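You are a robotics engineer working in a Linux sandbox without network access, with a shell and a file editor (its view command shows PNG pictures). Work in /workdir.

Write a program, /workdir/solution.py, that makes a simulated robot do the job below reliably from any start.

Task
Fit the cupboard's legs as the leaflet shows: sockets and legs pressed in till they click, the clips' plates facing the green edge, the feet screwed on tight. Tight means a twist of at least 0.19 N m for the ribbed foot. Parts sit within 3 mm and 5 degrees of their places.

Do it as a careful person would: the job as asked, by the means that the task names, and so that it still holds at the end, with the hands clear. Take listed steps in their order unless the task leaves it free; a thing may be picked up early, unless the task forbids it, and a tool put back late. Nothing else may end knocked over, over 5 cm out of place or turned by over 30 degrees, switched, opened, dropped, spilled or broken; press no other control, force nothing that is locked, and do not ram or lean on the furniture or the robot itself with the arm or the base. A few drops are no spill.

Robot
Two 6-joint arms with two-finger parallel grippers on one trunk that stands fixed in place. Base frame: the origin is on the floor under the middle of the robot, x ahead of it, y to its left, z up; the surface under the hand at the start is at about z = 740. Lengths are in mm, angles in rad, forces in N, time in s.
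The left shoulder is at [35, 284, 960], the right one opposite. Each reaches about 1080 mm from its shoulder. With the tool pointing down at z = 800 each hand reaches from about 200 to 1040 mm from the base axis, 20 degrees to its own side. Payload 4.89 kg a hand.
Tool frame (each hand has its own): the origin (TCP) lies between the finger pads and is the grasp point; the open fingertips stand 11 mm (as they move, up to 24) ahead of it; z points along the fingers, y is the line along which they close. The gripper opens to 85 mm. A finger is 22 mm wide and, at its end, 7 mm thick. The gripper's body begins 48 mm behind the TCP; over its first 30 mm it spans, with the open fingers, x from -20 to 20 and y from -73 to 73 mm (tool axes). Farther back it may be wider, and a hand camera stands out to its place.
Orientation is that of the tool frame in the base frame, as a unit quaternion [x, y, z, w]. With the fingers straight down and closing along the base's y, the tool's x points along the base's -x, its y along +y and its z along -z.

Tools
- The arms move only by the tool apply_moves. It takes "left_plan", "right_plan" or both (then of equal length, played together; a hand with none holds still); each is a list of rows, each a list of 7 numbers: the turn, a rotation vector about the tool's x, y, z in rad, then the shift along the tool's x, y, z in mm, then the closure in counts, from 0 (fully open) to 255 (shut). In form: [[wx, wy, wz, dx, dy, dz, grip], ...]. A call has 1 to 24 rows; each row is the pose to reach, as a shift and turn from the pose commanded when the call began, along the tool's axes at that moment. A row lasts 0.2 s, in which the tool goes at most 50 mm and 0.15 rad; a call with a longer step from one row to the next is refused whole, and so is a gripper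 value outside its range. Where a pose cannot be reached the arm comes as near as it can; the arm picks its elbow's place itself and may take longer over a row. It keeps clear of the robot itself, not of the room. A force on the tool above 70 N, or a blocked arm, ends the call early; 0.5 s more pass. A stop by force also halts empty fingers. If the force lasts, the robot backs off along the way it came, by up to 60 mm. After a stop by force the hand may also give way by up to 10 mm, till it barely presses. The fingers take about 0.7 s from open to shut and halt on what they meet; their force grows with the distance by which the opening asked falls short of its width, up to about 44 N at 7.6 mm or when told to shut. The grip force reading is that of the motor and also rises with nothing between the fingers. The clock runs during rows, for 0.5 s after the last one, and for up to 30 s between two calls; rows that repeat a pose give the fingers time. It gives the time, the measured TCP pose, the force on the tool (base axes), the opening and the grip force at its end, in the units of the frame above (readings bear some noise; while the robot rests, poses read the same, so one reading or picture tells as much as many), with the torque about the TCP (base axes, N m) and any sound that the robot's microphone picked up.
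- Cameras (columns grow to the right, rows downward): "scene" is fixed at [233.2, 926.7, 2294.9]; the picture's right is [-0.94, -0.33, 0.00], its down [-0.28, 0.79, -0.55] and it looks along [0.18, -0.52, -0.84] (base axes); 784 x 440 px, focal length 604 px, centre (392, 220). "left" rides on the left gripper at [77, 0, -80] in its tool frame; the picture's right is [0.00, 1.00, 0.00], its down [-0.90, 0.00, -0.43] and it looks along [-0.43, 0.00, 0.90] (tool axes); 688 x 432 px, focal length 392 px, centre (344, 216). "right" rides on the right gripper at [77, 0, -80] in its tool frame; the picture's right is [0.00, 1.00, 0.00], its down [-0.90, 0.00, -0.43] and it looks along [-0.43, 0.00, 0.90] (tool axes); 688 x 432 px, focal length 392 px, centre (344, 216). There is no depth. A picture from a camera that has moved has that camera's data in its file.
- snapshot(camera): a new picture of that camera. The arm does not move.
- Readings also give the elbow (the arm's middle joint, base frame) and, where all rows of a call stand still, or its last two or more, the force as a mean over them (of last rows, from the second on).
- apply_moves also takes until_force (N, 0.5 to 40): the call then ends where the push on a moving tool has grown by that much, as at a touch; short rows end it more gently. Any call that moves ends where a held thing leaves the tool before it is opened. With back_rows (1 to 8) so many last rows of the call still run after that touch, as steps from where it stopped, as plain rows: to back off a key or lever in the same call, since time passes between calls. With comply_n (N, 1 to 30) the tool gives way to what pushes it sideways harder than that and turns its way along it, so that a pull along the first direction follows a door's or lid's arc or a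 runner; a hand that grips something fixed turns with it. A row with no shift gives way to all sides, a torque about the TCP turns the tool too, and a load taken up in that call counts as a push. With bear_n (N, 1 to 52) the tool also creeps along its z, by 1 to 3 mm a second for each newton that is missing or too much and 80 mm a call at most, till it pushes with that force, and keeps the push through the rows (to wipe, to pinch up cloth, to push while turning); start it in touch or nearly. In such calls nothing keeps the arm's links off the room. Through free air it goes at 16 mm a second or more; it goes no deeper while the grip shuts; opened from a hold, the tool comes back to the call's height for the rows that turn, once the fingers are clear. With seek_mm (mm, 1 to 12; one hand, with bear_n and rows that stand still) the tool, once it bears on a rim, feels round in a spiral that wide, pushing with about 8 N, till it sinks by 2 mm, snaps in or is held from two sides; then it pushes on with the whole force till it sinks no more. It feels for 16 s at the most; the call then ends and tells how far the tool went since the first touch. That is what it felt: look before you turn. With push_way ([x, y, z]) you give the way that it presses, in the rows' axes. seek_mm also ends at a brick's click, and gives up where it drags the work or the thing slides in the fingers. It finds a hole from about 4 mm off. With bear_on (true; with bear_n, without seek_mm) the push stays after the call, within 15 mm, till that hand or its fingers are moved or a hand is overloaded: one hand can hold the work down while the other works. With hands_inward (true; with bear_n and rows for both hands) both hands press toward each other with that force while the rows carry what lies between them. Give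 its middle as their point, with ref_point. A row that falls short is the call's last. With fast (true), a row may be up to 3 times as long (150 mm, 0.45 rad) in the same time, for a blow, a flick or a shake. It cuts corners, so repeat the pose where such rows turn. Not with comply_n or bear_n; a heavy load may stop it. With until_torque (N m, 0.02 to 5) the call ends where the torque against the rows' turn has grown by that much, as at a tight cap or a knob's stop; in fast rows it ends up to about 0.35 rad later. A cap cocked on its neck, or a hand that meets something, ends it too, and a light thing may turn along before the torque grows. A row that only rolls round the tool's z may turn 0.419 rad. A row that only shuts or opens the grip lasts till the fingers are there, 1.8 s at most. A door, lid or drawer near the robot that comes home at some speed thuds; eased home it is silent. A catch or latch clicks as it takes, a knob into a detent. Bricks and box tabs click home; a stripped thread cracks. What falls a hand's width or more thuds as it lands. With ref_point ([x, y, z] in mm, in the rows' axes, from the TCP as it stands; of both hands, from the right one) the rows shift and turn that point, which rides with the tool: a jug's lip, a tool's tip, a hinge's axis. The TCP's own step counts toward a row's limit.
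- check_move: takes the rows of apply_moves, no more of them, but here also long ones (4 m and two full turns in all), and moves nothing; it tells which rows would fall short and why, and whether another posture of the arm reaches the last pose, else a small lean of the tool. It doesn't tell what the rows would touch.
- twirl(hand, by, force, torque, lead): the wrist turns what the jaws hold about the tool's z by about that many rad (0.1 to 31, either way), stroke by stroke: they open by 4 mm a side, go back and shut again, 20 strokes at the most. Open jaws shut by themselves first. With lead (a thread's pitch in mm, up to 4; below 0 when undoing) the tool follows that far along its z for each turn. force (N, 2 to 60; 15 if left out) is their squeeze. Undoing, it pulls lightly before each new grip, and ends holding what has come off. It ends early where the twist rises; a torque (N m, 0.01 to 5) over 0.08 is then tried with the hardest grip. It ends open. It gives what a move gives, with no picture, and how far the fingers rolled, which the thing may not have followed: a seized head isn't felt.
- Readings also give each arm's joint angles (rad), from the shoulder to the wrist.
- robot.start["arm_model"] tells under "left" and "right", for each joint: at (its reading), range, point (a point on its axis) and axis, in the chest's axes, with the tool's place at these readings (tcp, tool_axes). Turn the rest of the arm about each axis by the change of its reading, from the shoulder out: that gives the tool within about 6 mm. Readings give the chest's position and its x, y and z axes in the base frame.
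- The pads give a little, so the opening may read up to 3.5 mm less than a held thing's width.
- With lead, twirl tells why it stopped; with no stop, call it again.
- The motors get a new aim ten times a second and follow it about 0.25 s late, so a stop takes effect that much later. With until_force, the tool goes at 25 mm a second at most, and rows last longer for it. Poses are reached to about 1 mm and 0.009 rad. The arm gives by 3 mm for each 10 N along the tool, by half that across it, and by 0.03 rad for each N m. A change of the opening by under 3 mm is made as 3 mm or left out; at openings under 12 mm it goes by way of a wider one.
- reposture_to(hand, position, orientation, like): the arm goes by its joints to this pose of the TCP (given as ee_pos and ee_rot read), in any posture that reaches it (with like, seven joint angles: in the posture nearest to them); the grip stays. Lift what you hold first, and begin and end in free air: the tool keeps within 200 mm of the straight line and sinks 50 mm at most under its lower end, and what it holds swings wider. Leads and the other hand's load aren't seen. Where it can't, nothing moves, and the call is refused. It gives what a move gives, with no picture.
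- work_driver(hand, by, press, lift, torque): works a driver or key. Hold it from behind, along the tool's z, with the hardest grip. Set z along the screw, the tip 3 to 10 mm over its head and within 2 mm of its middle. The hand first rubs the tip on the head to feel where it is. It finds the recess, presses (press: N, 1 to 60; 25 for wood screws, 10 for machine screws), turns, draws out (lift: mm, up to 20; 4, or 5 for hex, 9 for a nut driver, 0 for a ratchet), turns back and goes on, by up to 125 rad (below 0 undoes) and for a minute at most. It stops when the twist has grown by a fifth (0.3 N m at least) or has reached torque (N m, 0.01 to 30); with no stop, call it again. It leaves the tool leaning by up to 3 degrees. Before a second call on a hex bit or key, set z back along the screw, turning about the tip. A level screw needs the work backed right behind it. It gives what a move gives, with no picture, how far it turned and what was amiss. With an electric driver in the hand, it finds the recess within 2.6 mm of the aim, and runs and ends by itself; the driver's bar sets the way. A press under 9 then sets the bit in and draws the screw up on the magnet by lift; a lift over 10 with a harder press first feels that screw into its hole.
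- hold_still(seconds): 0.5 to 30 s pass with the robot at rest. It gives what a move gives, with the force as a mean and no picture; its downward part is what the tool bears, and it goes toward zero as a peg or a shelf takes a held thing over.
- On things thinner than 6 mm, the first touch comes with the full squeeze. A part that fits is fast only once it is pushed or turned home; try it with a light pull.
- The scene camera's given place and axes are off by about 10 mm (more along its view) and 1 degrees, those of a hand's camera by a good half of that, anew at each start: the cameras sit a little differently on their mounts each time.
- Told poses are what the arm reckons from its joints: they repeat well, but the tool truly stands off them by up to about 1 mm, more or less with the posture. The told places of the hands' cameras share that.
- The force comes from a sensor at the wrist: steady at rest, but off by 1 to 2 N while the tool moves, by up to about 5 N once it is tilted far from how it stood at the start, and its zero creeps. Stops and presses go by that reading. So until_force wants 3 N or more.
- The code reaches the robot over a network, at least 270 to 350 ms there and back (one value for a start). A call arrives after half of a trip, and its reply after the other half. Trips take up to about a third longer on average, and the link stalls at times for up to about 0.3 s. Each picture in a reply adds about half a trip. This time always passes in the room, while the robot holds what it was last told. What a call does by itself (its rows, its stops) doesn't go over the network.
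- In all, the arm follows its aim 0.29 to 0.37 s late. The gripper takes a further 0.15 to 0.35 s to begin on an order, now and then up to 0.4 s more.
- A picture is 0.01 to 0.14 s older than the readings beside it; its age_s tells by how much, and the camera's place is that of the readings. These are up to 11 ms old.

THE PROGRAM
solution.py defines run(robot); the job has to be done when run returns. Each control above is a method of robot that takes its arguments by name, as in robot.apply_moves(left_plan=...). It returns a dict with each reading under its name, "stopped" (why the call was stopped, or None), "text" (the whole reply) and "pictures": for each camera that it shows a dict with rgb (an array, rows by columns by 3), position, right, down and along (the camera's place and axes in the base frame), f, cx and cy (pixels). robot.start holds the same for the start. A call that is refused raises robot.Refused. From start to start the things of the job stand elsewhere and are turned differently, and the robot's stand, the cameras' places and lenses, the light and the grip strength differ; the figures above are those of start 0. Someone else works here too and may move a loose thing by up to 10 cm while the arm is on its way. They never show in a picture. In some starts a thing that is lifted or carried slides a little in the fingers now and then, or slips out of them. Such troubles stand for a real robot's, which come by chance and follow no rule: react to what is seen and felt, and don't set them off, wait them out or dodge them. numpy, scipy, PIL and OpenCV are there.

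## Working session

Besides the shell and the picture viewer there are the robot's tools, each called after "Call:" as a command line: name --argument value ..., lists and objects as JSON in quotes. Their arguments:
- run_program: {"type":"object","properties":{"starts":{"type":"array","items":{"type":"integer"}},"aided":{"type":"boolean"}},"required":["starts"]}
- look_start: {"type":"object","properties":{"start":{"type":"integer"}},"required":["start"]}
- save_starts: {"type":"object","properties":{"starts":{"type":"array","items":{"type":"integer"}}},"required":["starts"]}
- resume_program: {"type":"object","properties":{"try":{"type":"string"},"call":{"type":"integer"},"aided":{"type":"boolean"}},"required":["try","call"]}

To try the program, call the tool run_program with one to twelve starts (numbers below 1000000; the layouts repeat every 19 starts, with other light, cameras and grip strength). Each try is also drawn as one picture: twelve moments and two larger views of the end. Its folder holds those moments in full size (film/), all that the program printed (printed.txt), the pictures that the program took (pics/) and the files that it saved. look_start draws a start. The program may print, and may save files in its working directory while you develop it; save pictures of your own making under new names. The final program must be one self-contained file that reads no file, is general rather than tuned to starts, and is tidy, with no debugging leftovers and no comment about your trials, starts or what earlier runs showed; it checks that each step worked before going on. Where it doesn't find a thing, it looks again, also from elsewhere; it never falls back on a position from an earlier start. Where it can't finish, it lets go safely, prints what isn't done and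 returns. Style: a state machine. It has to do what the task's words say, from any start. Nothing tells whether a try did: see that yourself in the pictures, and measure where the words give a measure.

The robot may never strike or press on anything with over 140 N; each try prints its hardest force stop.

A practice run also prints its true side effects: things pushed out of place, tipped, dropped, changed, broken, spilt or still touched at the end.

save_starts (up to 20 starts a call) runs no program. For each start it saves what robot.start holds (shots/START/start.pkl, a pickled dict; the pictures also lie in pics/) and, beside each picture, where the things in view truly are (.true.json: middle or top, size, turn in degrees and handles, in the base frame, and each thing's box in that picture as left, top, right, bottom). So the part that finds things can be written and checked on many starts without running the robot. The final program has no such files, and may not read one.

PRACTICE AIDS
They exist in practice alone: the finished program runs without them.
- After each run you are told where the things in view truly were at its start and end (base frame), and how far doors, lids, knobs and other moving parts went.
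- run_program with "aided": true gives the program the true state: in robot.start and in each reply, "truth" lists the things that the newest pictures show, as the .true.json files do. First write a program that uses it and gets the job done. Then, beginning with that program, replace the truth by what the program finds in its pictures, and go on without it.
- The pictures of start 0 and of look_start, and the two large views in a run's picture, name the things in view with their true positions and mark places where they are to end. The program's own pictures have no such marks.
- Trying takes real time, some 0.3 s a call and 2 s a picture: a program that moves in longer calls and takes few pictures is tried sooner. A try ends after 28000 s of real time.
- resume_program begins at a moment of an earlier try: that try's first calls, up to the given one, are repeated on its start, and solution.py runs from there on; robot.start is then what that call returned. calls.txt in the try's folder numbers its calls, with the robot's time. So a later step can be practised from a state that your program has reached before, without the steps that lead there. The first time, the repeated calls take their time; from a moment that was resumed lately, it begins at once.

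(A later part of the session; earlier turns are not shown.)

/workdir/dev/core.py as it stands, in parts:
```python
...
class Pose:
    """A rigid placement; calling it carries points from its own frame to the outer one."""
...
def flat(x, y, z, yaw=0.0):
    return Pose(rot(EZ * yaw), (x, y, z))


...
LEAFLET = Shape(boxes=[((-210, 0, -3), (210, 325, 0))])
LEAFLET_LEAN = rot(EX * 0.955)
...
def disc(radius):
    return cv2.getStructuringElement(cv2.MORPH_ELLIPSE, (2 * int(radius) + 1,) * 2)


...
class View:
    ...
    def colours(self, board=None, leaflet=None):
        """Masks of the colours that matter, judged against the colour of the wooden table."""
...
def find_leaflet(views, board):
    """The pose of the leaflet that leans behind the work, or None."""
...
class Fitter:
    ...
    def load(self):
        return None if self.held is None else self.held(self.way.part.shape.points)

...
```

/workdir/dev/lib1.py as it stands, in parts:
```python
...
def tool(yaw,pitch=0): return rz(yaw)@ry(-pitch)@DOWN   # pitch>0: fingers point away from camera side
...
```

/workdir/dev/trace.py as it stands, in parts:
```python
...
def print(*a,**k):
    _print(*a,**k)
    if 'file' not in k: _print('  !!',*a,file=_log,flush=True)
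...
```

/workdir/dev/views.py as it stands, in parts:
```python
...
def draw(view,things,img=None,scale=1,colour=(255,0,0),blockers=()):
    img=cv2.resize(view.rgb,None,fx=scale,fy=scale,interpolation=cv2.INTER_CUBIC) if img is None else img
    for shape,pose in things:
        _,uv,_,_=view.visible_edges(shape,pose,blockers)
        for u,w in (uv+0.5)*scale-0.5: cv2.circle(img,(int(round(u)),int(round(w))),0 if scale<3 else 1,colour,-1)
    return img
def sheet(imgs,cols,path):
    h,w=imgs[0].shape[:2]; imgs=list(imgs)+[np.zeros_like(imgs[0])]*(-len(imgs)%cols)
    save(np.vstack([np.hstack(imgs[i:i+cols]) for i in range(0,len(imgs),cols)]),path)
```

```bash
cd /workdir; sed -n 66,200p src/20_vision.py
```

```text
    def sample(self, image, uv):
        uv = uv.astype(np.float32)
        return cv2.remap(image, uv[..., 0], uv[..., 1], cv2.INTER_CUBIC, borderMode=cv2.BORDER_REPLICATE)

    def colours(self, board=None, leaflet=None):
        """Masks of the colours that matter, judged against the colour of the wooden table."""
        image = self.smooth + 8
        unseen = self.mask(self.fingers, self.tool, 10 if board is None else 4)
        on_board, on_leaflet = (self.mask(shape, pose, 4) if pose else np.zeros_like(unseen)
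                                for shape, pose in ((BOARD, board), (LEAFLET, leaflet)))
        pixels = image[::3, ::3][~(unseen | on_board | on_leaflet)[::3, ::3]]
        pixels = pixels[(pixels[:, 0] > 70) & (pixels[:, 0] > pixels[:, 1])]
        if len(pixels) < 300:
            wood = np.percentile(image[~unseen], 70, axis=0) * (0.8, 0.65, 0.46)
        else:
            warmth = (pixels[:, 0] + pixels[:, 1]) / pixels[:, 2]
            wood = np.median(pixels[warmth >= np.percentile(warmth, 40)], axis=0)
        r, g, b = np.moveaxis(image / wood, 2, 0)
        blue = np.log(b / r)
        green = (np.log(g / r) > 0.17) & (np.log(b / g) < 0.16) & (g > 0.4)

        # On the board and the leaflet, a part must be bluer or far darker than the board: shadows and print are not.
        white = on_board & ~unseen & (g > 1.12)
        unclipped = white & (self.smooth.max(2) < 245)
        hue = blue - (np.median(blue[unclipped]) if unclipped.sum() > 1000 else 0.43)
        shade = g / (np.median(g[white]) if white.sum() > 1000 else 1.4)
        grey = np.where(on_board | on_leaflet, (hue > 0.04) & (shade < 0.9) | (shade < 0.4),
                        (blue > 0.3) & (g < 1.12) | (r + g < 0.62))
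        grey = cv2.morphologyEx((grey & ~green).astype(np.uint8), cv2.MORPH_OPEN, disc(3)) > 0
        return {"unseen": unseen, "green": green, "paper": (blue > 0.2) & (g > 1.12),
                "orange": (np.log(r / g) > 0.15) & (r > 0.3), "grey": grey, "shade": g}

    def holes(self):
        """Picture points of the middles of dark round spots on a bright ground."""
        grey = self.rgb.astype(np.float32).mean(2)
        ground = cv2.morphologyEx(cv2.GaussianBlur(grey, (0, 0), 1.5), cv2.MORPH_CLOSE, np.ones((31, 31)))
        depth = 1 - grey / np.maximum(ground, 1)
        count, labels, stats, _ = cv2.connectedComponentsWithStats(((depth > 0.4) & (ground > 110)).astype(np.uint8))
        found = []
        for k in range(1, count):
            x, y, w, h, area = stats[k]
            if 12 < area < 900 and area > 0.62 * w * h and self.contains(np.array([[x, y], [x + w, y + h]]), 3).all():
                box = np.s_[y - 2:y + h + 2, x - 2:x + w + 2]
                weight = ((depth[box] - 0.2) / 0.4).clip(0, 1) * cv2.dilate((labels[box] == k).astype(np.uint8), disc(1))
                found.append((np.mgrid[box][::-1] * weight).sum((1, 2)) / weight.sum())
        return np.array(found).reshape(-1, 2)

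    def visible_edges(self, shape, pose, blockers=(), around=None):
        """Edge samples in sight: their places, picture points, picture normals and the share in sight."""
        eye = pose.inv()(self.camera.p)
        points, tangents = shape.edges(eye)
        if around is not None:
            keep = np.linalg.norm(pose(points) - around[0], axis=1) < around[1]
            points, tangents = points[keep], tangents[keep]
        keep = ~shape.hides(points, eye)
        points, tangents = pose(points[keep]), tangents[keep] @ pose.R.T
        uv = self.project(points)
        along = self.project(points + 0.1 * tangents) - uv
        keep = self.contains(uv, 4) & (np.linalg.norm(along, axis=1) > 1e-3)
        for other, place in [(self.fingers, self.tool), *blockers]:
            keep &= ~other.hides(place.inv()(points), place.inv()(self.camera.p), grown=1.2)
        return points[keep], uv[keep], unit(along[keep, ::-1] * (1, -1)), keep.mean() if len(keep) else 0.0

    def contrast_across(self, uv, normals, reach):
        """Offsets along each normal, and the colour change and the contrast found there."""
        steps = np.arange(-reach - 1, reach + 1.1, 0.5)
        profile = self.sample(self.smooth, uv[:, None] + steps[:, None] * normals[:, None])
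        change = np.linalg.norm(profile[:, 2:] - profile[:, :-2], axis=2)
        return steps[1:-1], change, change / (profile[:, 1:-1].mean(2).clip(0) + 25)

    def nearest_edges(self, uv, normals, reach):
        """For each point, the offset of the likeliest edge along its normal, and that edge's contrast."""
        steps, change, contrast = self.contrast_across(uv, normals, reach)
        peak = (change[:, 1:-1] >= change[:, 2:]) & (change[:, 1:-1] >= change[:, :-2])
        merit = peak * contrast[:, 1:-1].clip(0, 0.4) * np.exp(-(steps[1:-1] / reach) ** 2)
        i, k = np.arange(len(uv)), merit.argmax(1) + 1
        a, b, c = change[i, k - 1], change[i, k], change[i, k + 1]
        offset = steps[k] + 0.25 * ((a - c) / np.minimum(a - 2 * b + c, -1e-6)).clip(-1, 1)
        return offset, np.where(merit.max(1) > 0, contrast[i, k], 0)

    def best_shift(self, uv, normals, reach):
        """Offsets along the normals of the picture shift that lays most points on edges."""
        steps, _, contrast = self.contrast_across(uv, normals, reach + 1)
        grid = np.mgrid[-reach:reach + 1, -reach:reach + 1].reshape(2, -1).T
        grid = grid[np.hypot(*grid.T) <= reach]
        index = np.round((grid @ normals.T - steps[0]) * 2).astype(int)
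        merit = np.tanh(contrast / 0.3)[np.arange(len(uv)), index].mean(1) * (1 - 0.08 * (grid ** 2).sum(1) / reach ** 2)
        return normals @ grid[merit.argmax()]


@dataclass
class Fit:
    pose: Pose
    score: float = 0.0      # share of the edges in sight that the picture bears out
    sight: float = 0.0      # share of the edges that are in sight


def fit_edges(view, shape, guess, leeway, frame=np.eye(3), search=0.0, blockers=(), around=None):
    """Move a shape from its guessed pose till its edges lie on those in the picture.

    leeway gives the likely error in the three shifts and three turns along the axes of frame;
    search is how many mm away from the guess to look for the shape as a whole.
    """
    basis = np.kron(np.eye(2), frame) * leeway
    pivot = guess(shape.middle) if around is None else around[0]
    shift_reach = int(min(search * view.pixels_per_mm(pivot), 45))
    state, pose = np.zeros(6), guess
    for reach in ([None] if shift_reach > 1 else []) + [4, 3, 2, 1.5, 1.5]:
        points, uv, normals, sight = view.visible_edges(shape, pose, blockers, around)
        if len(points) < 15:
            return Fit(guess)
        if reach is None:
            offset, weight = view.best_shift(uv, normals, shift_reach), np.ones(len(uv))
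        else:
            offset, contrast = view.nearest_edges(uv, normals, reach)
            weight = ((contrast - 0.04) / 0.2).clip(0, 1)
        q = view.camera.inv()(points)
        pull = np.c_[normals, -(normals * q[:, :2]).sum(1) / q[:, 2]] * view.focal / q[:, 2:] @ view.camera.R.T
        jacobian = np.c_[pull, np.cross(points - pivot, pull)] @ basis
        step = np.zeros(6)
        for _ in range(4):
            trust = weight / (1 + ((offset - jacobian @ step) / (0.3 * (reach or 1e3))) ** 2)
            weighted = jacobian.T * trust * min(1, 200 / len(points))
            step = np.linalg.solve(weighted @ jacobian + np.eye(6), weighted @ offset - state)
        state += step
        shift, turn = np.split(basis @ state, 2)
        pose = Pose(rot(turn), pivot + shift) @ Pose(p=-pivot) @ guess
    return Fit(pose, float(np.mean((np.abs(offset - jacobian @ step) < 1.1) * (weight > 0.15))), sight)


def place_sheet(views, evidence, points, weights, candidates):
    """The (x, y, yaw) at which weighted points of a sheet best meet each view's evidence, and its merit."""
    def merit(places):
        total = np.zeros(len(places))
```

```bash
cd /workdir; cat src/50_plan.py
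```

```text
# ------------------------------------------------------------------------------------ planning

PITCHES = (0, 0.25, -0.25, 0.5, -0.5, 0.7, -0.7, 0.785, -0.785, 0.9, -0.9)
CIRCLE = np.radians(np.arange(0, 360, 15))
SPREADS = (20.0, 9.0)   # how much wider than a part the fingers open to take it, with room and without
RELEASE = 14.0          # and to let it go
MOST_ASKEW = 0.3        # slope of the fingers' closing line
STOPOVER_HOVER = 45.0
PUSH, PUSH_HOVER = 30.0, 65.0

# To press or turn a part in its slot: the fingertips' height on it, and their opening.
WORK_FINGERS = {"socket": (27.7, 30), "leg": (110, 0), "foot": (29, 56)}


@dataclass
class Grasp:
    arm: Arm
    part: Part
    tool: Pose
    width: float
    opening: float
    rise: float         # from how far above and behind its place the tool comes in
    back: float
    cost: float = 0.0

    @property
    def held(self):
        """The part's pose in the tool's frame; a round part is reckoned from the fingers' closing line."""
        held = self.tool.inv() @ self.part.pose
        if self.part.kind in ("leg", "foot"):
            held = held @ Pose(rot(EZ * wrap(heading(held.R[1]) - np.pi / 2, np.pi)))
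        return held

    def standoff(self, share=1.0):
        """Where the tool starts to feel its way to the part."""
        return self.tool.raised(share * self.rise) @ Pose(p=-share * self.back * EZ)


@dataclass
class Goal:
    """Where a part is to go: a slot, with the part's pose on the board, or a place to put it down."""
    slot: Slot
    pose: Pose
    cost: float


def lean(tool):
    return np.arccos(np.clip(-tool.axis[2], -1, 1))


def manageable(tool):
    """Whether a part can be set down with the tool at this attitude."""
    return lean(tool) < 1.0 and abs(tool.R[2, 1]) < MOST_ASKEW


def finger_places(part, board):
    """The tool poses, each as deep as it can be, that have the part between the fingers; with the widths."""
    depths = (11, 9, 7, 5, 3)
    for grip in RECIPES[part.kind].grips[:None if part.fallen else 1]:
        pinch = part.pose(grip.pinch)
        closing = [y for spin in spins(grip.turns) if abs((y := part.pose.R @ spin.R[:, 1])[2]) < MOST_ASKEW]
        upright = [np.stack([x, y, np.cross(x, y)], 1) for y in closing for x in [unit(np.cross(EZ, y))]]
        tools = [Pose(axes @ rot(EY * pitch), pinch) @ Pose(p=EZ * (depth - fingertip(grip.width)))
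                 for axes in upright for pitch in PITCHES for depth in depths]
        if not tools:
            continue
        balls = placed(np.vstack([hand_balls(grip.width + spread) for spread in (5, 12, SPREADS[0])]) + (0, 0, 1, 0), tools)
        above = (balls[..., 2] - balls[..., 3]).min(1) - surface_under(pinch, board)
        free = ((distance_to(part.shape, part.pose, balls) > 1.2) & (above > 3)).reshape(-1, len(depths))
        for k in np.flatnonzero(free.any(1)):
            yield tools[k * len(depths) + free[k].argmax()], grip.width


def grasps(bench, arms, part, slot=None):
    """The ways in which the arms can take a part, the easiest first."""
    options = list(finger_places(part, bench.board))
    space, found = bench.space(without=slot or part), []
    for arm, width, spread in itertools.product(arms, {width for _, width in options}, SPREADS):
        opening = width + spread
        ways = [Grasp(arm, part, tool, width, opening, *((10, 85) if slot else (45, 40))) for tool, w in options if w == width]
        cost = space.cost(arm, [way.tool for way in ways], (width, opening)) + 1.5 * (spread < SPREADS[0])
        cost += space.cost(arm, [way.standoff() for way in ways], (opening,), least=12)
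        cost += space.cost(arm, [way.standoff(0.5) for way in ways], (opening,)) / 2
        for way, awkward in zip(ways, cost):
            camera_low = max(0, -way.tool.R[2, 0])
            plate_hidden = part.kind == "clip" and not part.fallen and way.tool.axis @ part.pose.R[:, 1] > -0.3
            askew = abs(way.tool.R[2, 1]) > 0.1
            failed = sum(apart(tool.p, way.tool.p) < 20 and np.trace(tool.R.T @ way.tool.R) > 2.8 for tool in bench.failed_grasps)
            way.cost = awkward + 2 * lean(way.tool) ** 2 + 1.5 * (camera_low ** 2 + plate_hidden + askew + failed)
        found += [way for way in ways if np.isfinite(way.cost)]
    return sorted(found, key=lambda way: way.cost)


def placing_cost(space, arm, tools, width, hover):
    """How awkward it is to bring a part down to each of these tool poses and let it go."""
    cost = np.array([2 * lean(tool) ** 2 if manageable(tool) else np.inf for tool in tools])
    for height, openings in ((0, (width, width + RELEASE)), (hover / 2, (width + RELEASE,)), (hover, (width + RELEASE,))):
        able = np.flatnonzero(np.isfinite(cost))
        if len(able):
            cost[able] += space.cost(arm, [tools[k].raised(height) for k in able], openings) / (3 if height else 1)
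    return cost


def best_slot(bench, grasp, held):
    """The easiest slot for the part as it is held, or None."""
    if grasp.part.fallen:
        return None
    recipe, turns = RECIPES[grasp.part.kind], spins(RECIPES[grasp.part.kind].turns)
    goals = [Goal(slot, slot.home @ turn, apart(bench.board(slot.corner), grasp.part.middle) / 400 - bench.board(slot.corner)[0] / 500)
             for slot in bench.due() if not slot.filled for turn in turns]
    tools = [bench.board @ goal.pose @ held.inv() for goal in goals]
    for goal, cost in zip(goals, placing_cost(bench.space(without=grasp.part), grasp.arm, tools, grasp.width, recipe.hover)):
        goal.cost += cost
    return min((goal for goal in goals if np.isfinite(goal.cost)), key=lambda goal: goal.cost, default=None)


def direct_grasp(bench, arm, part, enough=6):
    """The best grasp by which this arm can take a part straight to a slot, or None."""
    found = []
    for grasp in [] if part.fallen else grasps(bench, [arm], part):
        goal = best_slot(bench, grasp, grasp.held)
        if goal:
            grasp.cost += goal.cost
            found.append(grasp)
            if len(found) == enough:
                break
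    return min(found, key=lambda grasp: grasp.cost, default=None)


def free_spots(bench, part):
    """Level places with room around them, the handiest for both arms first."""
    others = [other.middle for other in bench.loose if other is not part] + [bench.board(corner) for corner in CORNERS]
    spots = [bench.board((x, y, 0)) for x, y in grid((0, -45, 45), (0, -55, 55))]
    table = [np.array((x, y, bench.table)) for x, y in grid(np.arange(400, 900, 35), np.arange(-490, 491, 35))]
    spots += [spot for spot in table if bench.inland(spot) > 20 and BOARD.distance(bench.board.inv()(spot)) > 70]
    room = [min(apart(spot, other) for other in others) for spot in spots]
    ranked = sorted(zip(spots, room), key=lambda entry: apart(entry[0], (560, 0)) - 3 * min(entry[1], 130) - bench.inland(entry[0]))
    return [spot for spot, room in ranked if room > 85 and bench.may_lie_at(spot + 100 * EX)]


def best_stopover(bench, arms, grasp, held):
    """Where to put the held part down so that one of the arms, if any are given, can fit it from there; or None."""
    part = grasp.part
    space, tries = bench.space(without=part), 0
    for spot in free_spots(bench, part)[:40]:
        poses = [resting(part.kind, rot(EZ * yaw) @ part.next_rest, spot, spot[2]) @ twin
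                 for yaw in CIRCLE for twin in TWINS[part.kind]]
        costs = placing_cost(space, grasp.arm, [pose @ held.inv() for pose in poses], grasp.width, STOPOVER_HOVER)
        order = [k for k in np.argsort(costs) if np.isfinite(costs[k])]
        for k in order[::3]:
            trial = copy.copy(bench)
            trial.loose = [other for other in bench.loose if other is not part]
            if not arms or part.fallen or any(direct_grasp(trial, arm, Part(part.kind, poses[k]), 1) for arm in arms):
                return Goal(None, poses[k], costs[k])
            tries += 1
            if tries > 12:
                return None
    return None


def stopover_grasp(bench, takers, arms, part):
    """A grasp by which one of the takers can bring a part to a better place or rest, or None."""
    landings = [Pose(part.next_rest) @ twin for twin in TWINS[part.kind]]
    ways = [way for way in grasps(bench, takers, part) if any(manageable(pose @ way.held.inv()) for pose in landings)]
    return next((way for way in ways[:3] + ways[3::6][:6] if best_stopover(bench, arms, way, way.held)), None)


def best_push(bench, arms, part):
    """How to push a hemmed-in part toward more room with shut fingers: the arm and the tool's first and last pose; or None."""
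    space, surface = bench.space(without=part), surface_under(part.middle, bench.board)
    things = [(shape, pose) for shape, pose in space.things if shape is not BOARD or surface == bench.table]
    body = placed(np.c_[part.shape.skin, np.zeros(len(part.shape.skin))], [part.pose])
    pushes = []
    for way in [turn.R[:, 0] for turn in spins(24)]:
        along = body + np.linspace(0, PUSH, 4)[:, None, None] * (*way, 0)
        room = np.min([np.full(4, FAR)] + [distance_to(shape, pose, along) for shape, pose in things], axis=0)
        if room.min() < min(room[0], 3) - 1:
            continue
        gain = room[-1] / 6 + min(bench.inland(part.middle + PUSH * way), 100) / 30
        for turn, pitch, height in itertools.product(np.arange(4) * np.pi / 2, (0, 0.5, -0.5), (6, 14, 23, 29)):
            tips = [Pose(tool_axes(heading(way) + turn, pitch), (*(part.middle - back * way)[:2], surface + height)) for back in range(20, 81, 4)]
            tools = [tip @ Pose(p=-fingertip(0) * EZ) for tip in tips]
            free = distance_to(part.shape, part.pose, placed(hand_balls(0), tools)) > 3
            if free[-1] and not free.all():
                start = tools[np.flatnonzero(~free)[-1] + 1]
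                pushes.append((start, start.moved((PUSH + 5) * way), (height / 15) ** 2 + 2 * pitch ** 2 - gain))
    if not pushes:
        return None
    starts, ends, cost = zip(*pushes)
    costs = np.array([cost + space.cost(arm, starts, (0,)) / 2 + space.cost(arm, ends, (0,)) / 2
                      + space.cost(arm, [start.raised(PUSH_HOVER) for start in starts], (0,), least=12) for arm in arms])
    side, k = np.unravel_index(costs.argmin(), costs.shape)
    return (arms[side], starts[k], ends[k]) if np.isfinite(costs.min()) else None


def best_viewpoint(space, arm, target, distance, yaws, pitches, taken, load=None):
    """A route to a pose that looks at the target, if possible from a side not yet taken; or None."""
    poses = [arm.viewpoint(target, distance * scale, yaw, pitch) for scale in (1, 0.85, 1.2) for yaw in yaws for pitch in pitches]
    cost = space.cost(arm, poses, (arm.gap,), least=19)
    for k, pose in enumerate(poses):
        camera = pose @ arm.mount
        cost[k] += 0.25 * np.linalg.norm(rotvec(pose.R @ arm.aim.R.T)) + 2 * (1 + camera.axis[2])
        cost[k] += 4 * abs(np.linalg.norm(camera.p - target) / distance - 1)
        cost[k] += sum(np.exp(-np.linalg.norm(camera.p - place) / 70) for place in taken) * 4
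    for k in np.argsort(cost)[:12]:
        route = space.route(arm, poses[k], load) if np.isfinite(cost[k]) else None
        if route:
            return route
    return None


def work_pose(bench, arm, slot):
    """The upright tool pose from which a slot's part is pressed or turned, with the wrist mid-way in its roll; or None."""
    height, opening = WORK_FINGERS[slot.kind]
    point = bench.board(slot.home(EZ * (height + fingertip(opening))))
    poses = [Pose(tool_axes(yaw), point) for yaw in CIRCLE]
    space, cost = bench.space(without=slot), arm.posture(poses)[1] ** 2
    for lift in (0, RECIPES[slot.kind].loose + 25):
        cost += space.cost(arm, [pose.raised(lift) for pose in poses], (opening,))
    return poses[cost.argmin()] if np.isfinite(cost.min()) else None
```

```bash
cd /workdir; cat src/60_machine.py
```

```text
# --------------------------------------------------------------------------- the state machine

class State(Enum):
    CALIBRATE = auto()      # learn the cameras' mounts and find the board and the leaflet
    SURVEY = auto()         # look the table over for loose parts
    CHOOSE = auto()         # pick the next part, arm and grasp
    APPROACH = auto()       # go near the part and measure it again
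    PUSH = auto()           # free a part that lies too close to something
    GRASP = auto()
    CARRY = auto()          # bring the part over its slot, or over a place to put it down
    AIM = auto()            # measure the part in the hand against the slot
    INSERT = auto()
    PUT_DOWN = auto()
    CHECK = auto()          # see how the part sits and what it still needs
    PRESS = auto()
    SET_CLIP = auto()       # turn a clip on its leg and push it down
    SCREW = auto()
    TIGHTEN = auto()
    SEARCH = auto()         # look around the place where a part went missing
    FIND_BOARD = auto()
    RECOVER = auto()
    INSPECT = auto()        # look at the finished work once more
    FINISH = auto()


SURVEY_SPOTS = ((600, 60), (560, 400), (880, 380), (880, 60))
CALIBRATION_VIEWS = ((330, 0, 0.15), (300, 1.2, -0.3), (300, -1.3, 0.15), (300, -2.3, -0.45))
STIFFNESS = 1.9             # of the arm, in N per mm
THREAD_PITCH = 3.0
TIGHT = 0.27                # N m; well over the 0.19 asked for, and short of the thread's hard stop
HARDEST_PRESS = 56.0
TOLERANCE = 2.5             # mm, of the 3 allowed
MOST_MISSES = 3             # of a slot, before the part is taken afresh
MOST_EFFORTS = 10           # on one slot
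MOST_SURVEYS = 4            # for one part
MOST_SETBACKS = 40
MOST_STEPS = 600


class Fitter:
    """Each state is a method that does one step, checks it and names the next state."""

    def __init__(self, robot):
        self.arms = [Arm(robot, side) for side in ("left", "right")]
        self.arm = self.arms[1]
        self.bench = Bench()
        self.way = self.held = self.goal = self.slot = self.seen = None
        self.last_place = None
        self.viewpoints = []
        self.setbacks = self.surveys = self.pushes = self.misses = 0
        self.inspected = False

    def run(self):
        state, steps = State.CALIBRATE, 0
        while state is not State.FINISH and steps < MOST_STEPS and self.setbacks < MOST_SETBACKS:
            steps += 1
            try:
                state = getattr(self, state.name.lower())()
            except Setback as setback:
                print(f"{state.name.lower()}: {setback}")
                self.setbacks += 1
                state = State.RECOVER
        self.finish()

    # ---- moving and looking

    @property
    def other_arm(self):
        return next(arm for arm in self.arms if arm is not self.arm)

    @property
    def load(self):
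        return None if self.held is None else self.held(self.way.part.shape.points)

    def go(self, goal, opening=None):
        """Take a free way to the goal, if need be by way of an upright pose in the open."""
        arm, space = self.arm, self.bench.space()
        route = space.route(arm, goal, self.load)
        if route is None and (detour := space.route(arm, arm.hub, self.load)):
            arm.follow(detour)
            route = space.route(arm, goal, self.load)
        if route is None:
            raise Setback(f"no free way for the {arm.side} arm")
        arm.follow(route, opening)

    def use(self, arm):
        """Work with this arm; the other one goes to its rest."""
        if arm is not self.arm:
            self.go(self.arm.rest_pose)
            self.arm = arm
        if arm.level:
            self.bench.board = flat(*self.bench.board.p[:2], arm.level, self.bench.board.yaw)

    def look_at(self, target, distance, yaws=CIRCLE[::2], pitches=(0.3, 0, -0.25, -0.45)):
        """A picture of the target from a fresh side, or None if the arm can't get there."""
        if self.held is None:
            self.arm.set_fingers(OPEN)
        route = best_viewpoint(self.bench.space(), self.arm, np.asarray(target, float), distance,
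                               yaws, pitches, self.viewpoints, self.load)
        if route is None:
            return None
        self.arm.follow(route)
        view = self.arm.look()
        self.viewpoints.append(view.camera.p)
        return view

    def overview(self):
        """Pictures of this arm's half of the table."""
        yaws = CIRCLE[::2] if self.surveys else (0,)
        views = [self.look_at((x, self.arm.sign * y, TABLE_Z), 480, yaws, (0, -0.25)) for x, y in SURVEY_SPOTS]
        return [view for view in views if view]

    def look_closely(self, arm, wanted):
        """Measure a loose part afresh from near by."""
        bench, self.last_place = self.bench, wanted.middle
        self.use(arm)
        for _ in range(2):
            view = self.look_at(wanted.middle, 240, pitches=(0, -0.25, -0.45))
            seen = [part for part in (bench.observe(view, wanted.kind) if view else [])
                    if part.kind == wanted.kind and apart(part.middle, wanted.middle) < 130]
            if seen:
                part = min(seen, key=lambda part: apart(part.middle, wanted.middle))
                bench.loose = [other for other in bench.loose if not other.overlaps(part)] + [part]
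                return part
        bench.loose = [part for part in bench.loose if part is not wanted]
        raise Setback(f"a {wanted.kind} is not where it was")

    def over_slot(self):
        """The tool pose from which this arm presses or turns the part in the present slot."""
        pose = work_pose(self.bench, self.arm, self.slot)
        if pose is None:
            raise Setback(f"the {self.arm.side} arm can't get over the {self.slot.kind}")
        return pose

    def holds_part(self):
        return self.held is not None and abs(self.arm.gap - self.way.width) < 5

    def let_go(self, height):
        self.arm.set_fingers(self.way.width + RELEASE)
        self.held = None
        self.arm.lift(height)

    def measure_held(self, view):
        """Find out how the part sits in the fingers; gives how far that differs from what was thought."""
        if not self.holds_part():
            raise Setback(f"the {self.way.part.kind} has left the fingers")
        fit = fit_held(view, self.way.part.kind, self.held)
        if fit.score < 0.35:
            raise Setback(f"the {self.way.part.kind} is not seen in the fingers")
        before, self.held = self.load, view.tool.inv() @ fit.pose
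        return np.linalg.norm(self.load - before, axis=1).max()

    # ---- states that find things

    def calibrate(self):
        bench = self.bench
        for arm in self.arms:
            if arm.level:
                continue
            self.use(arm)
            views = self.overview()
            board = bench.board or find_board(views, TABLE_Z + BOARD_THICKNESS)
            if board is None:
                self.surveys += 1
                raise Setback("the board is not in sight")
            bench.leaflet = bench.leaflet or find_leaflet(views, board)
            views += filter(None, [self.look_at(board.p, distance, [arm.sign * (yaw + 0.3 * np.sin(self.surveys))], [pitch])
                                   for distance, yaw, pitch in CALIBRATION_VIEWS])
            result = calibrate_camera(views, board)
            if result is None:
                self.surveys += 1
                raise Setback("the board's holes don't add up")
            arm.mount, bench.board = result
            arm.level = bench.board.p[2]
            bench.leaflet = find_leaflet(views, bench.board) or bench.leaflet
            for view in views:
                bench.observe(view)
        bench.mark_footprint()
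        return State.CHOOSE

    def survey(self):
        kind = self.bench.due()[0].kind
        self.surveys += 1
        if self.surveys > MOST_SURVEYS:
            print(f"no {kind} can be found or taken")
            return State.FINISH
        for arm in (self.arm, self.other_arm):
            self.use(arm)
            for view in self.overview():
                self.bench.observe(view, kind if self.surveys > 1 else None)
        return State.CHOOSE

    def search(self):
        bench, kind = self.bench, self.bench.due()[0].kind
        for distance in (300, 400, 300, 400):
            view = self.look_at((*self.last_place[:2], bench.table), distance)
            if view:
                bench.observe(view, kind)
            if len(bench.wanted()) >= sum(not slot.filled for slot in bench.due()):
                break
        return State.CHOOSE

    def find_board(self):
        bench = self.bench
        views = list(filter(None, [self.look_at(bench.board.p, 450) for _ in range(2)]))
        board = find_board(views, bench.board.p[2])
        if board is None:
            raise Setback("the board is not in sight")
        bench.board = board
        if not all([bench.track_board(view, corner) for view in views for corner in CORNERS]):
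            raise Setback("the board can't be measured")
        return State.CARRY if self.held else State.CHOOSE

    # ---- states that fetch a part

    def choose(self):
        bench = self.bench
        due = bench.due()
        if not due:
            return State.FINISH if self.inspected else State.INSPECT
        self.slot = next((slot for slot in due if slot.filled), None)
        if self.slot:
            return State.CHECK
        parts = bench.wanted()
        ways = [way for part in parts for arm in self.arms if (way := direct_grasp(bench, arm, part))]
        self.way = min(ways, key=lambda way: way.cost + 0.7 * (way.arm is not self.arm) - way.part.score, default=None)
        for part in parts:
            if part.fallen or self.way is None:
                self.way = stopover_grasp(bench, self.arms, self.arms, part) or self.way
        if self.way:
            return State.APPROACH
        return State.PUSH if parts and self.pushes <= 2 * self.surveys + 1 else State.SURVEY

    def approach(self):
        bench, arm = self.bench, self.way.arm
        part = self.look_closely(arm, self.way.part)
        self.way = direct_grasp(bench, arm, part) or stopover_grasp(bench, [arm], self.arms, part)
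        return State.GRASP if self.way else State.CHOOSE

    def push(self):
        bench = self.bench
        self.pushes += 1
        part = bench.wanted()[0]
        plan = best_push(bench, self.arms, part)
        part = self.look_closely(plan[0] if plan else self.arms[int(part.middle[1] < 0)], part)
        plan = best_push(bench, [self.arm], part)
        if plan is None or stopover_grasp(bench, self.arms, self.arms, part):
            return State.CHOOSE
        arm, start, end = plan
        self.go(start.raised(PUSH_HOVER), 0)
        arm.set_fingers(0)
        if not arm.feel(start, 6):
            arm.feel(end, 10)
            arm.draw_back(arm.aim.moved(4 * unit(start.p - end.p)))
        arm.lift(PUSH_HOVER)
        bench.loose.remove(part)
        return State.SEARCH

    def grasp(self):
        arm, way = self.arm, self.way
        self.bench.failed_grasps.append(way.tool)
        self.go(way.standoff(), way.opening)
        if arm.feel(way.tool, 8):
            arm.draw_back(way.standoff())
            raise Setback(f"the fingers met something beside the {way.part.kind}")
        arm.set_fingers(0)
        if abs(arm.gap - way.width) > 3.5:
            arm.set_fingers(way.opening)
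            arm.draw_back(way.standoff())
            raise Setback(f"the fingers did not close on the {way.part.kind}")
        self.bench.failed_grasps.pop()
        self.bench.loose.remove(way.part)
        self.held, self.misses = way.held, 0
        arm.shift(way.tool.raised(30))
        return State.CARRY

    def carry(self):
        bench, way = self.bench, self.way
        if not self.holds_part():
            raise Setback(f"the {way.part.kind} has left the fingers")
        self.goal = best_slot(bench, way, self.held) if self.misses < MOST_MISSES else None
        if self.goal:
            self.go((bench.board @ self.goal.pose @ self.held.inv()).raised(RECIPES[way.part.kind].hover))
            return State.AIM
        self.goal = best_stopover(bench, self.arms, way, self.held) or best_stopover(bench, [], way, self.held)
        if self.goal is None:
            self.goal = Goal(None, way.part.pose, 0)
        self.go((self.goal.pose @ self.held.inv()).raised(STOPOVER_HOVER))
        return State.PUT_DOWN

    def put_down(self):
        goal = self.goal
        self.arm.feel((goal.pose @ self.held.inv()).raised(-8), 4)
        self.let_go(60)
        self.bench.loose.append(Part(self.way.part.kind, goal.pose, 2.0))
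        return State.CHOOSE

    # ---- states that fit a part

    def aim(self):
        bench, part = self.bench, self.way.part
        view = self.arm.look()
        was = bench.board(self.goal.slot.corner)
        slid = self.measure_held(view)
        if not bench.track_board(view, self.goal.slot.corner, [(part.shape, view.tool @ self.held)]):
            return State.FIND_BOARD
        return State.CARRY if slid > 6 or apart(was, bench.board(self.goal.slot.corner)) > 6 else State.INSERT

    def insert(self):
        arm, self.slot = self.arm, self.goal.slot
        recipe = RECIPES[self.slot.kind]
        home = self.bench.board @ self.goal.pose @ self.held.inv()
        arm.shift(home.raised(recipe.entry + 8))
        arm.clicked = False
        arm.feel(home.raised(-3 - recipe.push / STIFFNESS), recipe.push)
        if self.holds_part() and arm.pose.p[2] - home.p[2] > recipe.caught:
            arm.seek(recipe.push)
        height = arm.pose.p[2] - home.p[2]
        if not self.holds_part():
            raise Setback(f"the {self.slot.kind} has left the fingers")
        if height > recipe.caught:
            print(f"the {self.slot.kind} stopped {height:.0f} mm short of its place")
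            self.misses += 1
            arm.lift(recipe.hover - height)
            return State.CARRY
        self.slot.filled, self.slot.fast = True, arm.clicked and self.slot.kind != "foot"
        self.let_go(max(recipe.hover, 60))
        self.viewpoints = []
        return State.CHECK

    def check(self):
        bench, slot = self.bench, self.slot
        shape, place = SHAPES[slot.kind], bench.board(slot.home.p)
        self.last_place = place
        yaws = CIRCLE[::2]
        if slot.kind == "clip":
            yaws = bench.board.yaw + np.pi / 2 + np.linspace(-1, 1, 7)
        elif not work_pose(bench, self.arm, slot) and work_pose(bench, self.other_arm, slot):
            self.use(self.other_arm)
        for _ in range(3):
            view = self.look_at(place + EZ * shape.middle[2], 230, yaws, (0.3, 0, -0.15))
            if view is None:
                self.use(self.other_arm)
                continue
            if not bench.track_board(view, slot.corner):
                return State.FIND_BOARD
            self.seen = bench.measure_slot(view, slot)
            if self.seen:
                break
        else:
            slot.empty()
            raise Setback(f"the {slot.kind} is not in its place")
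        return self.judge(slot)

    def judge(self, slot):
        """The next state for a part that was just seen in its slot."""
        offset, height = np.linalg.norm(self.seen.p[:2]), self.seen.p[2]
        high = height > TOLERANCE
        slot.efforts += 1
        if slot.efforts > MOST_EFFORTS:
            print(f"a {slot.kind} does not go home")
            return State.FINISH
        if slot.kind == "socket" and (height > RECIPES["socket"].caught or high and slot.efforts > 3):
            slot.empty()
            raise Setback("the socket stands beside its holes")
        if slot.kind in ("socket", "leg") and (high or not slot.fast):
            return State.PRESS
        if slot.kind == "clip" and (height > 2 * TOLERANCE or abs(self.seen.yaw) > np.radians(3 if slot.efforts < 4 else 4)):
            return State.SET_CLIP
        if slot.kind == "foot" and (high or not slot.fast):
            return State.SCREW if high else State.TIGHTEN
        if max(offset, abs(height)) > TOLERANCE:
            return State.CHECK
        slot.done, self.viewpoints, self.surveys, self.pushes = True, [], 0, 0
        return State.CHOOSE

    def press(self):
        arm, slot = self.arm, self.slot
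        home = self.over_slot()
        self.go(home.raised(RECIPES[slot.kind].loose + 22))
        arm.set_fingers(WORK_FINGERS[slot.kind][1])
        arm.clicked, unloaded = False, arm.force[2]
        if not arm.feel(home.raised(-6), 5):
            raise Setback(f"the fingers did not meet the {slot.kind}")
        touch, push = arm.aim, 0
        if arm.pose.p[2] - home.p[2] > RECIPES[slot.kind].caught:
            slot.empty()
            raise Setback(f"the {slot.kind} stands too high to be pressed in")
        for _ in range(16):
            stopped = arm.play([arm.aim.raised(-5 if push < 35 else -3)] * 3)
            push = arm.force[2] - unloaded
            if stopped or arm.clicked or push > HARDEST_PRESS:
                break
        slot.fast |= arm.clicked or push > HARDEST_PRESS
        arm.draw_back(touch.raised(30))
        return State.CHECK

    def set_clip(self):
        bench, slot = self.bench, self.slot
        home = bench.board @ slot.home
        clip = Part("clip", home @ flat(0, 0, max(self.seen.p[2], 1.5), self.seen.yaw))
        way = next(iter(grasps(bench, self.arms, clip, slot)), None)
        if way is None:
            raise Setback("the clip can't be reached")
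        self.use(way.arm)
        arm = self.arm
        bench.failed_grasps.append(way.tool)    # so that a second effort goes another way
        self.go(way.standoff(), way.opening)
        if arm.feel(way.tool, 8):
            arm.draw_back(way.standoff())
            raise Setback("the fingers met something beside the clip")
        arm.set_fingers(0)
        left = self.seen.yaw - np.clip(self.seen.yaw, -0.5, 0.5)
        arm.feel(home @ Pose(rot(EZ * left)) @ way.held.inv(), 15)
        arm.set_fingers(way.opening)
        way.tool = arm.aim
        arm.draw_back(way.standoff())
        return State.CHECK

    def around_foot(self):
        """Bring the open fingers around the foot's flange; gives that pose."""
        tool = self.over_slot().raised(self.seen.p[2])
        self.arm.set_fingers(72)
        self.go(tool.raised(25))
        if self.arm.feel(tool, 8):
            raise Setback("the fingers met something beside the foot")
        return tool

    def screw(self):
        tool = self.around_foot()
        for _ in range(3):
            if self.arm.twirl(12, THREAD_PITCH):
                break
        self.arm.roll_to(tool.raised(25))
        return State.CHECK

    def tighten(self):
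        arm = self.arm
        self.around_foot()
        untwisted = arm.twist
        arm.set_fingers(0)
        for _ in range(30):
            twist = arm.twist - untwisted
            if twist > TIGHT:
                self.slot.fast = True
                break
            arm.play([arm.aim @ Pose(rot(EZ * (0.12 if twist < TIGHT - 0.1 else 0.05)))] * 3)
        arm.set_fingers(72)
        arm.lift(30)
        return State.CHECK

    # ---- states that put things right and end the job

    def recover(self):
        arm = self.arm
        if not all(arm.level for arm in self.arms):
            return State.CALIBRATE
        if self.holds_part():
            self.misses += 2
            arm.lift(30 if arm.aim.p[2] < self.bench.table + 250 else 0)
            return State.CARRY
        if self.held:
            self.last_place, self.held = (arm.pose @ self.held).p, None
            for slot in self.bench.due():
                slot.filled |= apart(self.last_place, self.bench.board(slot.corner)) < 20   # it may have dropped in
        arm.set_fingers(max(arm.gap, 50))
        arm.lift(60)
        return State.SEARCH if self.bench.due() and self.last_place is not None else State.CHOOSE

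    def inspect(self):
        self.inspected = True
        for slot in self.bench.slots:
            if slot.kind == "clip":
                slot.done, slot.efforts = False, 0
        return State.CHOOSE

    def finish(self):
        try:
            if self.holds_part():
                height = self.arm.aim(self.load)[:, 2].min() - self.bench.table
                self.arm.feel(self.arm.aim.raised(-height - 8), 4)
                self.let_go(60)
            self.go(self.arm.rest_pose)
        except Setback as setback:
            print(f"finish: {setback}")
        left = [slot.kind for slot in self.bench.slots if not slot.done]
        print("not done: " + ", ".join(left) if left else "all parts are fitted")


def run(robot):
    Fitter(robot).run()
```

```bash
cd /workdir; cat dev/tleaf.py; cat dev/views.py; cat dev/ed.py; cat dev/build.sh; cat dev/exp9.py; ls dev; ls runs | tail -30
```

```text
from views import *
import core,os
_ps=core.place_sheet; last=[0]
def ps(*a): r=_ps(*a); last[0]=r; return r
core.place_sheet=ps
for d in sorted(glob.glob('/workdir/runs/02[0237]_start*')):
    V=load(os.path.basename(d))
    if len(V)<40: continue
    B=V[17].board
    T=[t for v in V for t in v.truth or [] if t['name']=='leaflet']
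    tp=T and flat(*T[0]['centre'][:2],740,np.radians(T[0]['yaw']))((0,-97,0))
    out=[]
    for a,b in ((0,4),(0,8),(8,16)):
        for v in V[a:b]: v.mount=next(w.mount for w in V[16:] if w.info['side']==v.info['side']) if b>4 else v.mount
        core.find_leaflet(V[a:b],B); (x,y,yaw),m=last[0]
        out.append(f'{m*(b-a):.2f} '+(f'({x-tp[0]:.0f},{y-tp[1]:.0f},{np.degrees(yaw)-T[0]["yaw"]:.1f})' if T else f'[{x:.0f},{y:.0f}]'))
    print(os.path.basename(d)[-7:],*out,sep='  ',flush=True)
import sys,pickle,glob
sys.path.insert(0,'/workdir/dev')
from core import *
np.set_printoptions(precision=2,suppress=True,linewidth=200)
def load(run):
    d=glob.glob(f'/workdir/runs/{run}*')[0]
    out=[]
    for p in pickle.load(open(d+'/views.pkl','rb')):
        pic=dict(p['pic']); pic['rgb']=cv2.imdecode(pic['rgb'],1)
        v=View(pic,Pose(*p['tool']),Pose(*p['mount']),p['gap']); v.info=p
        v.board=p['board'] and Pose(*p['board']); v.held=p['held'] and Pose(*p['held']); v.truth=p['truth']
        out.append(v)
    return out
def save(img,path): cv2.imwrite(path,np.ascontiguousarray(img[...,::-1]))
def draw(view,things,img=None,scale=1,colour=(255,0,0),blockers=()):
    img=cv2.resize(view.rgb,None,fx=scale,fy=scale,interpolation=cv2.INTER_CUBIC) if img is None else img
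    for shape,pose in things:
        _,uv,_,_=view.visible_edges(shape,pose,blockers)
        for u,w in (uv+0.5)*scale-0.5: cv2.circle(img,(int(round(u)),int(round(w))),0 if scale<3 else 1,colour,-1)
    return img
def sheet(imgs,cols,path):
    h,w=imgs[0].shape[:2]; imgs=list(imgs)+[np.zeros_like(imgs[0])]*(-len(imgs)%cols)
    save(np.vstack([np.hstack(imgs[i:i+cols]) for i in range(0,len(imgs),cols)]),path)
def sub(path,a,b):
    path={'g':'src/10_geometry.py','v':'src/20_vision.py','a':'src/30_arm.py','b':'src/40_bench.py','p':'src/50_plan.py','m':'src/60_machine.py','t':'dev/trace.py'}.get(path,path)
    path='/workdir/'+path
    s=open(path).read(); assert s.count(a)==1,(path,s.count(a),a); open(path,'w').write(s.replace(a,b))
#!/bin/bash
# build.sh extra-files... : library + extras -> solution.py ; library alone -> dev/core.py
cd /workdir
cat src/[1-8]*.py > dev/core.py
cat dev/core.py "$@" > solution.py
python3 -c "import ast;ast.parse(open('solution.py').read())"

def calibrate(self):
    _F[0]=self; self.use(self.arms[0]); views=self.overview(); b=find_board(views,758); 
    for dx,z,d,p in ((330,900,520,.35),(400,1000,560,.6),(400,880,560,.15)):
        v=self.look_at((b.p[0]+dx,b.p[1],z),d,[0],[p]); T(v and v.tool.p)
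    self.bench.board=b; self.arm.look()
    return State.FINISH
Fitter.calibrate=calibrate
Fitter.finish=lambda self:None
ba.py
build.sh
c1.py
core.py
data.py
dims.py
dims2.py
ed.py
evaldrop.py
evalfind.py
exp1.py
exp2.py
exp3.py
exp4.py
exp5.py
exp6.py
exp7.py
exp8.py
exp9.py
h.py
k0.py
k19.py
legs.py
lib0.py
lib1.py
masks.py
mont.py
mountcheck.py
orange.py
sabotage.py
sabotage2.py
stopcal.py
t2.py
t3.py
t4.py
t5.py
tclip.py
testfind.py
testplan.py
tleaf.py
tpush.py
tpush2.py
trace.py
views.py
vis0.py
019_start19
020_start20
020_start21
020_start22
020_start23
021_start20
021_start21
021_start22
021_start23
022_start24
022_start25
022_start26
022_start37
023_start27
023_start28
023_start29
023_start30
024_start26
025_start26
026_start26
027_start31
027_start32
027_start33
027_start34
028_start26
028_start30
028_start32
028_start33
028_start34
028_start37
```

```bash
cd /workdir/dev; cat > tleaf2.py <<'EOF'
from views import *
import core,os
_ps=core.place_sheet; last=[0]
def ps(*a): r=_ps(*a); last[0]=r; return r
core.place_sheet=ps
imgs=[]
for d in sorted(glob.glob('/workdir/runs/028_start*')):
    V=load(os.path.basename(d))
    B=V[-1].board
    T=[t for v in V for t in v.truth or [] if t['name']=='leaflet']
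    tp=flat(*T[0]['centre'][:2],740,np.radians(T[0]['yaw']))((0,-97,0))
    # candidate B: the view with the largest pitch
    k=max(range(4,len(V)-1),key=lambda k:-V[k].tool.R[2,0])
    out=[]
    for sel in ([k],[0,1,2,3],[0,1,2,3,k]):
        core.find_leaflet([V[i] for i in sel],B); (x,y,yaw),m=last[0]
        out.append(f'{m*len(sel):.2f} ({x-tp[0]:.0f},{y-tp[1]:.0f},{np.degrees(yaw)-T[0]["yaw"]:.1f})')
    print(os.path.basename(d)[-7:],k,len(V),B.p,tp,T[0]['yaw'],*out,sep='  ',flush=True)
    imgs.append(draw(V[k],[(LEAFLET,flat(x,y,740,yaw)@Pose(LEAFLET_LEAN))]))
sheet(imgs,3,'/workdir/tmp/leaf2.png')
EOF
python3 tleaf2.py
```

```text
start26  5  7  [646.   -51.87 758.  ]  [922.19 -56.83 740.  ]  -99.0  0.69 (-48,5,-3.8)  0.66 (-12,-19,0.7)  1.24 (-46,-5,0.1)
start30  5  7  [701.   47.1 758. ]  [947.06  93.39 740.  ]  -92.0  0.80 (-10,-5,0.5)  0.59 (8,-7,-0.7)  1.32 (4,-7,-0.3)
start32  4  6  [766.   -31.87 758.  ]  [976.94  59.5  740.  ]  -98.0  0.61 (-21,-17,7.2)  0.51 (29,147,-3.0)  1.03 (-37,19,-3.2)
start33  4  6  [755.   2. 758.]  [1019.13   33.92  740.  ]  -87.0  0.89 (4,6,-0.3)  0.48 (10,144,-0.3)  1.29 (8,2,0.8)
start34  5  7  [594. -45. 758.]  [ 857.01 -151.31  740.  ]  -91.0  0.84 (-7,13,-2.3)  0.61 (37,3,13.0)  1.44 (1,3,-0.4)
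start37  5  7  [685.06 -11.91 758.  ]  [961.94  29.5  740.  ]  -82.0  0.87 (-13,-6,1.3)  0.61 (-9,-2,0.2)  1.47 (-9,-2,0.2)
```

View /workdir/tmp/leaf2.png

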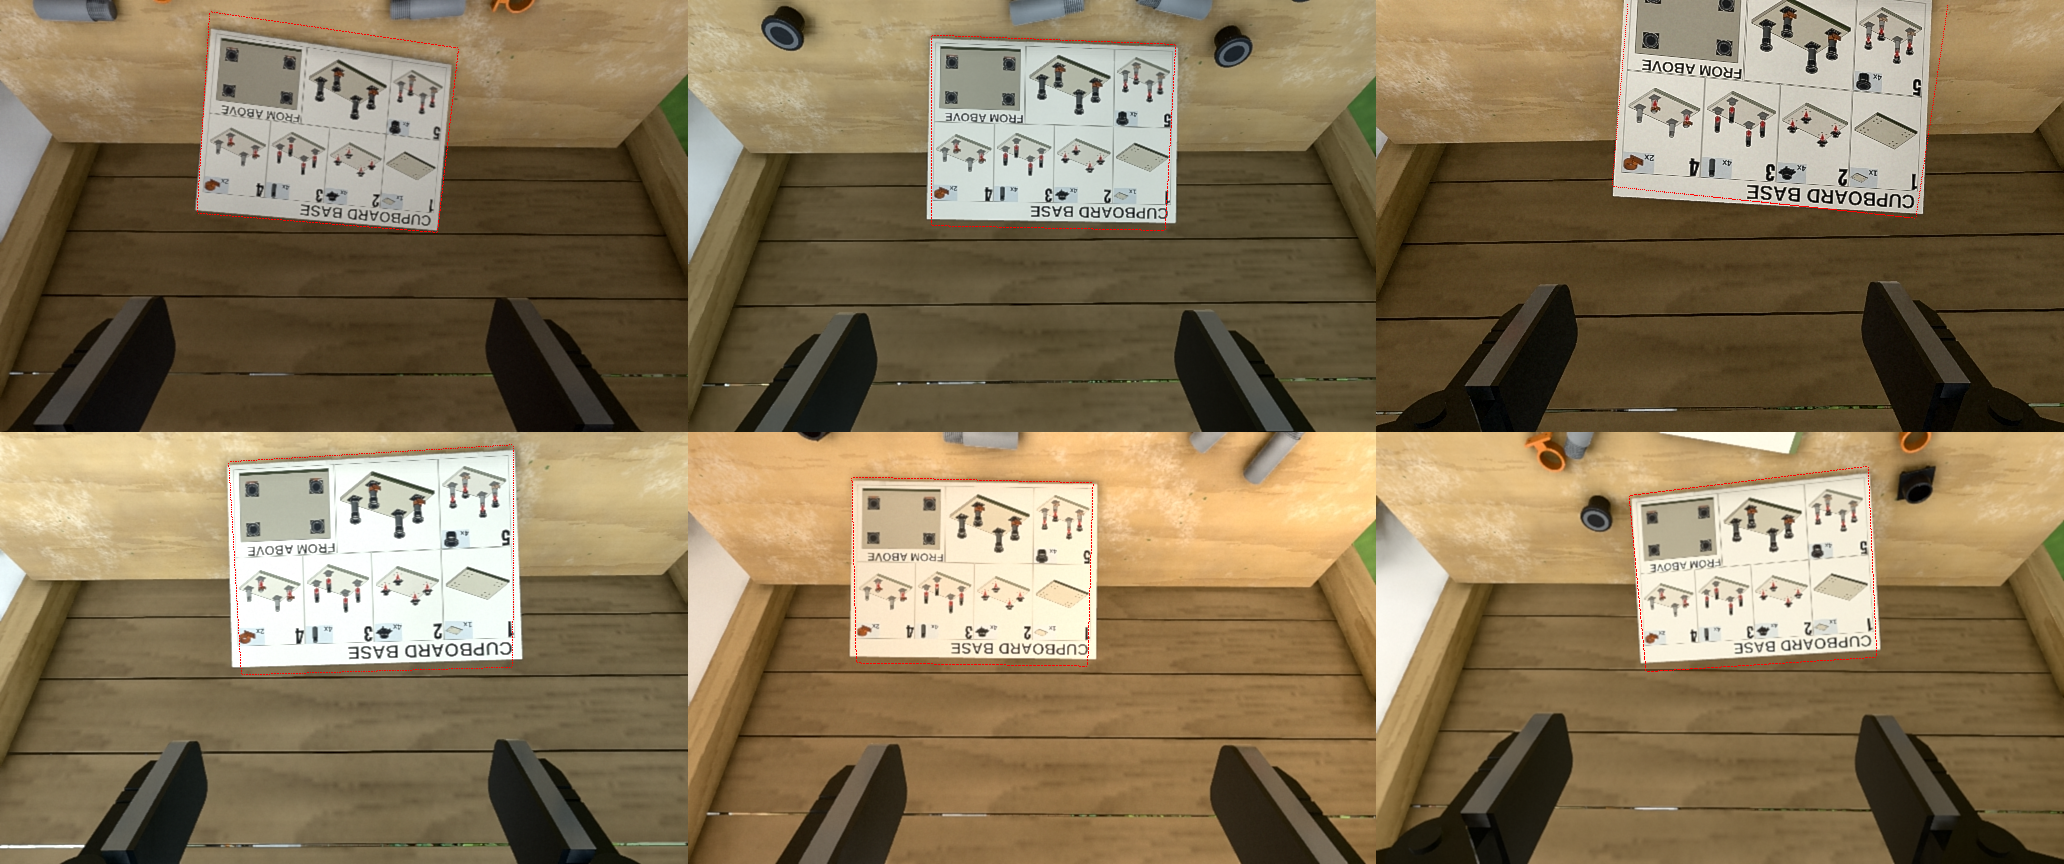

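```bash
cd /workdir/dev; cat > tleaf3.py <<'EOF'
from views import *
import core,os
imgs=[];masks=[]
for d in sorted(glob.glob('/workdir/runs/028_start*')):
    V=load(os.path.basename(d))
    B=V[-1].board
    T=[t for v in V for t in v.truth or [] if t['name']=='leaflet']
    print({k:v for k,v in T[0].items() if k!='box'})
    k=max(range(4,len(V)-1),key=lambda k:-V[k].tool.R[2,0])
    v=V[k]
    m=v.colours(B)
    img=v.rgb.copy(); img[m['paper']]=(0,0,255); masks.append(img)
    # corners by brightness
    g=v.smooth[...,2]
    cs=cv2.findContours(cv2.morphologyEx(m['paper'].astype(np.uint8),cv2.MORPH_OPEN,disc(2)),cv2.RETR_EXTERNAL,cv2.CHAIN_APPROX_NONE)[0]
sheet(masks,3,'/workdir/tmp/leaf3.png')
EOF
python3 tleaf3.py
```

```text
{'name': 'leaflet', 'centre': [1018.0, -72.0, 873.0], 'size': [420.0, 193.0, 265.0], 'yaw': -99.0, 'tilt': 0, 'foot_top_z': [740.0, 1005.0]}
{'name': 'leaflet', 'centre': [1044.0, 90.0, 873.0], 'size': [420.0, 193.0, 265.0], 'yaw': -92.0, 'tilt': 0, 'foot_top_z': [740.0, 1005.0]}
{'name': 'leaflet', 'centre': [1073.0, 46.0, 873.0], 'size': [420.0, 193.0, 265.0], 'yaw': -98.0, 'tilt': 0, 'foot_top_z': [740.0, 1005.0]}
{'name': 'leaflet', 'centre': [1116.0, 39.0, 873.0], 'size': [420.0, 193.0, 265.0], 'yaw': -87.0, 'tilt': 0, 'foot_top_z': [740.0, 1005.0]}
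{'name': 'leaflet', 'centre': [954.0, -153.0, 873.0], 'size': [420.0, 193.0, 265.0], 'yaw': -91.0, 'tilt': 0, 'foot_top_z': [740.0, 1005.0]}
{'name': 'leaflet', 'centre': [1058.0, 43.0, 873.0], 'size': [420.0, 193.0, 265.0], 'yaw': -82.0, 'tilt': 0, 'foot_top_z': [740.0, 1005.0]}
```

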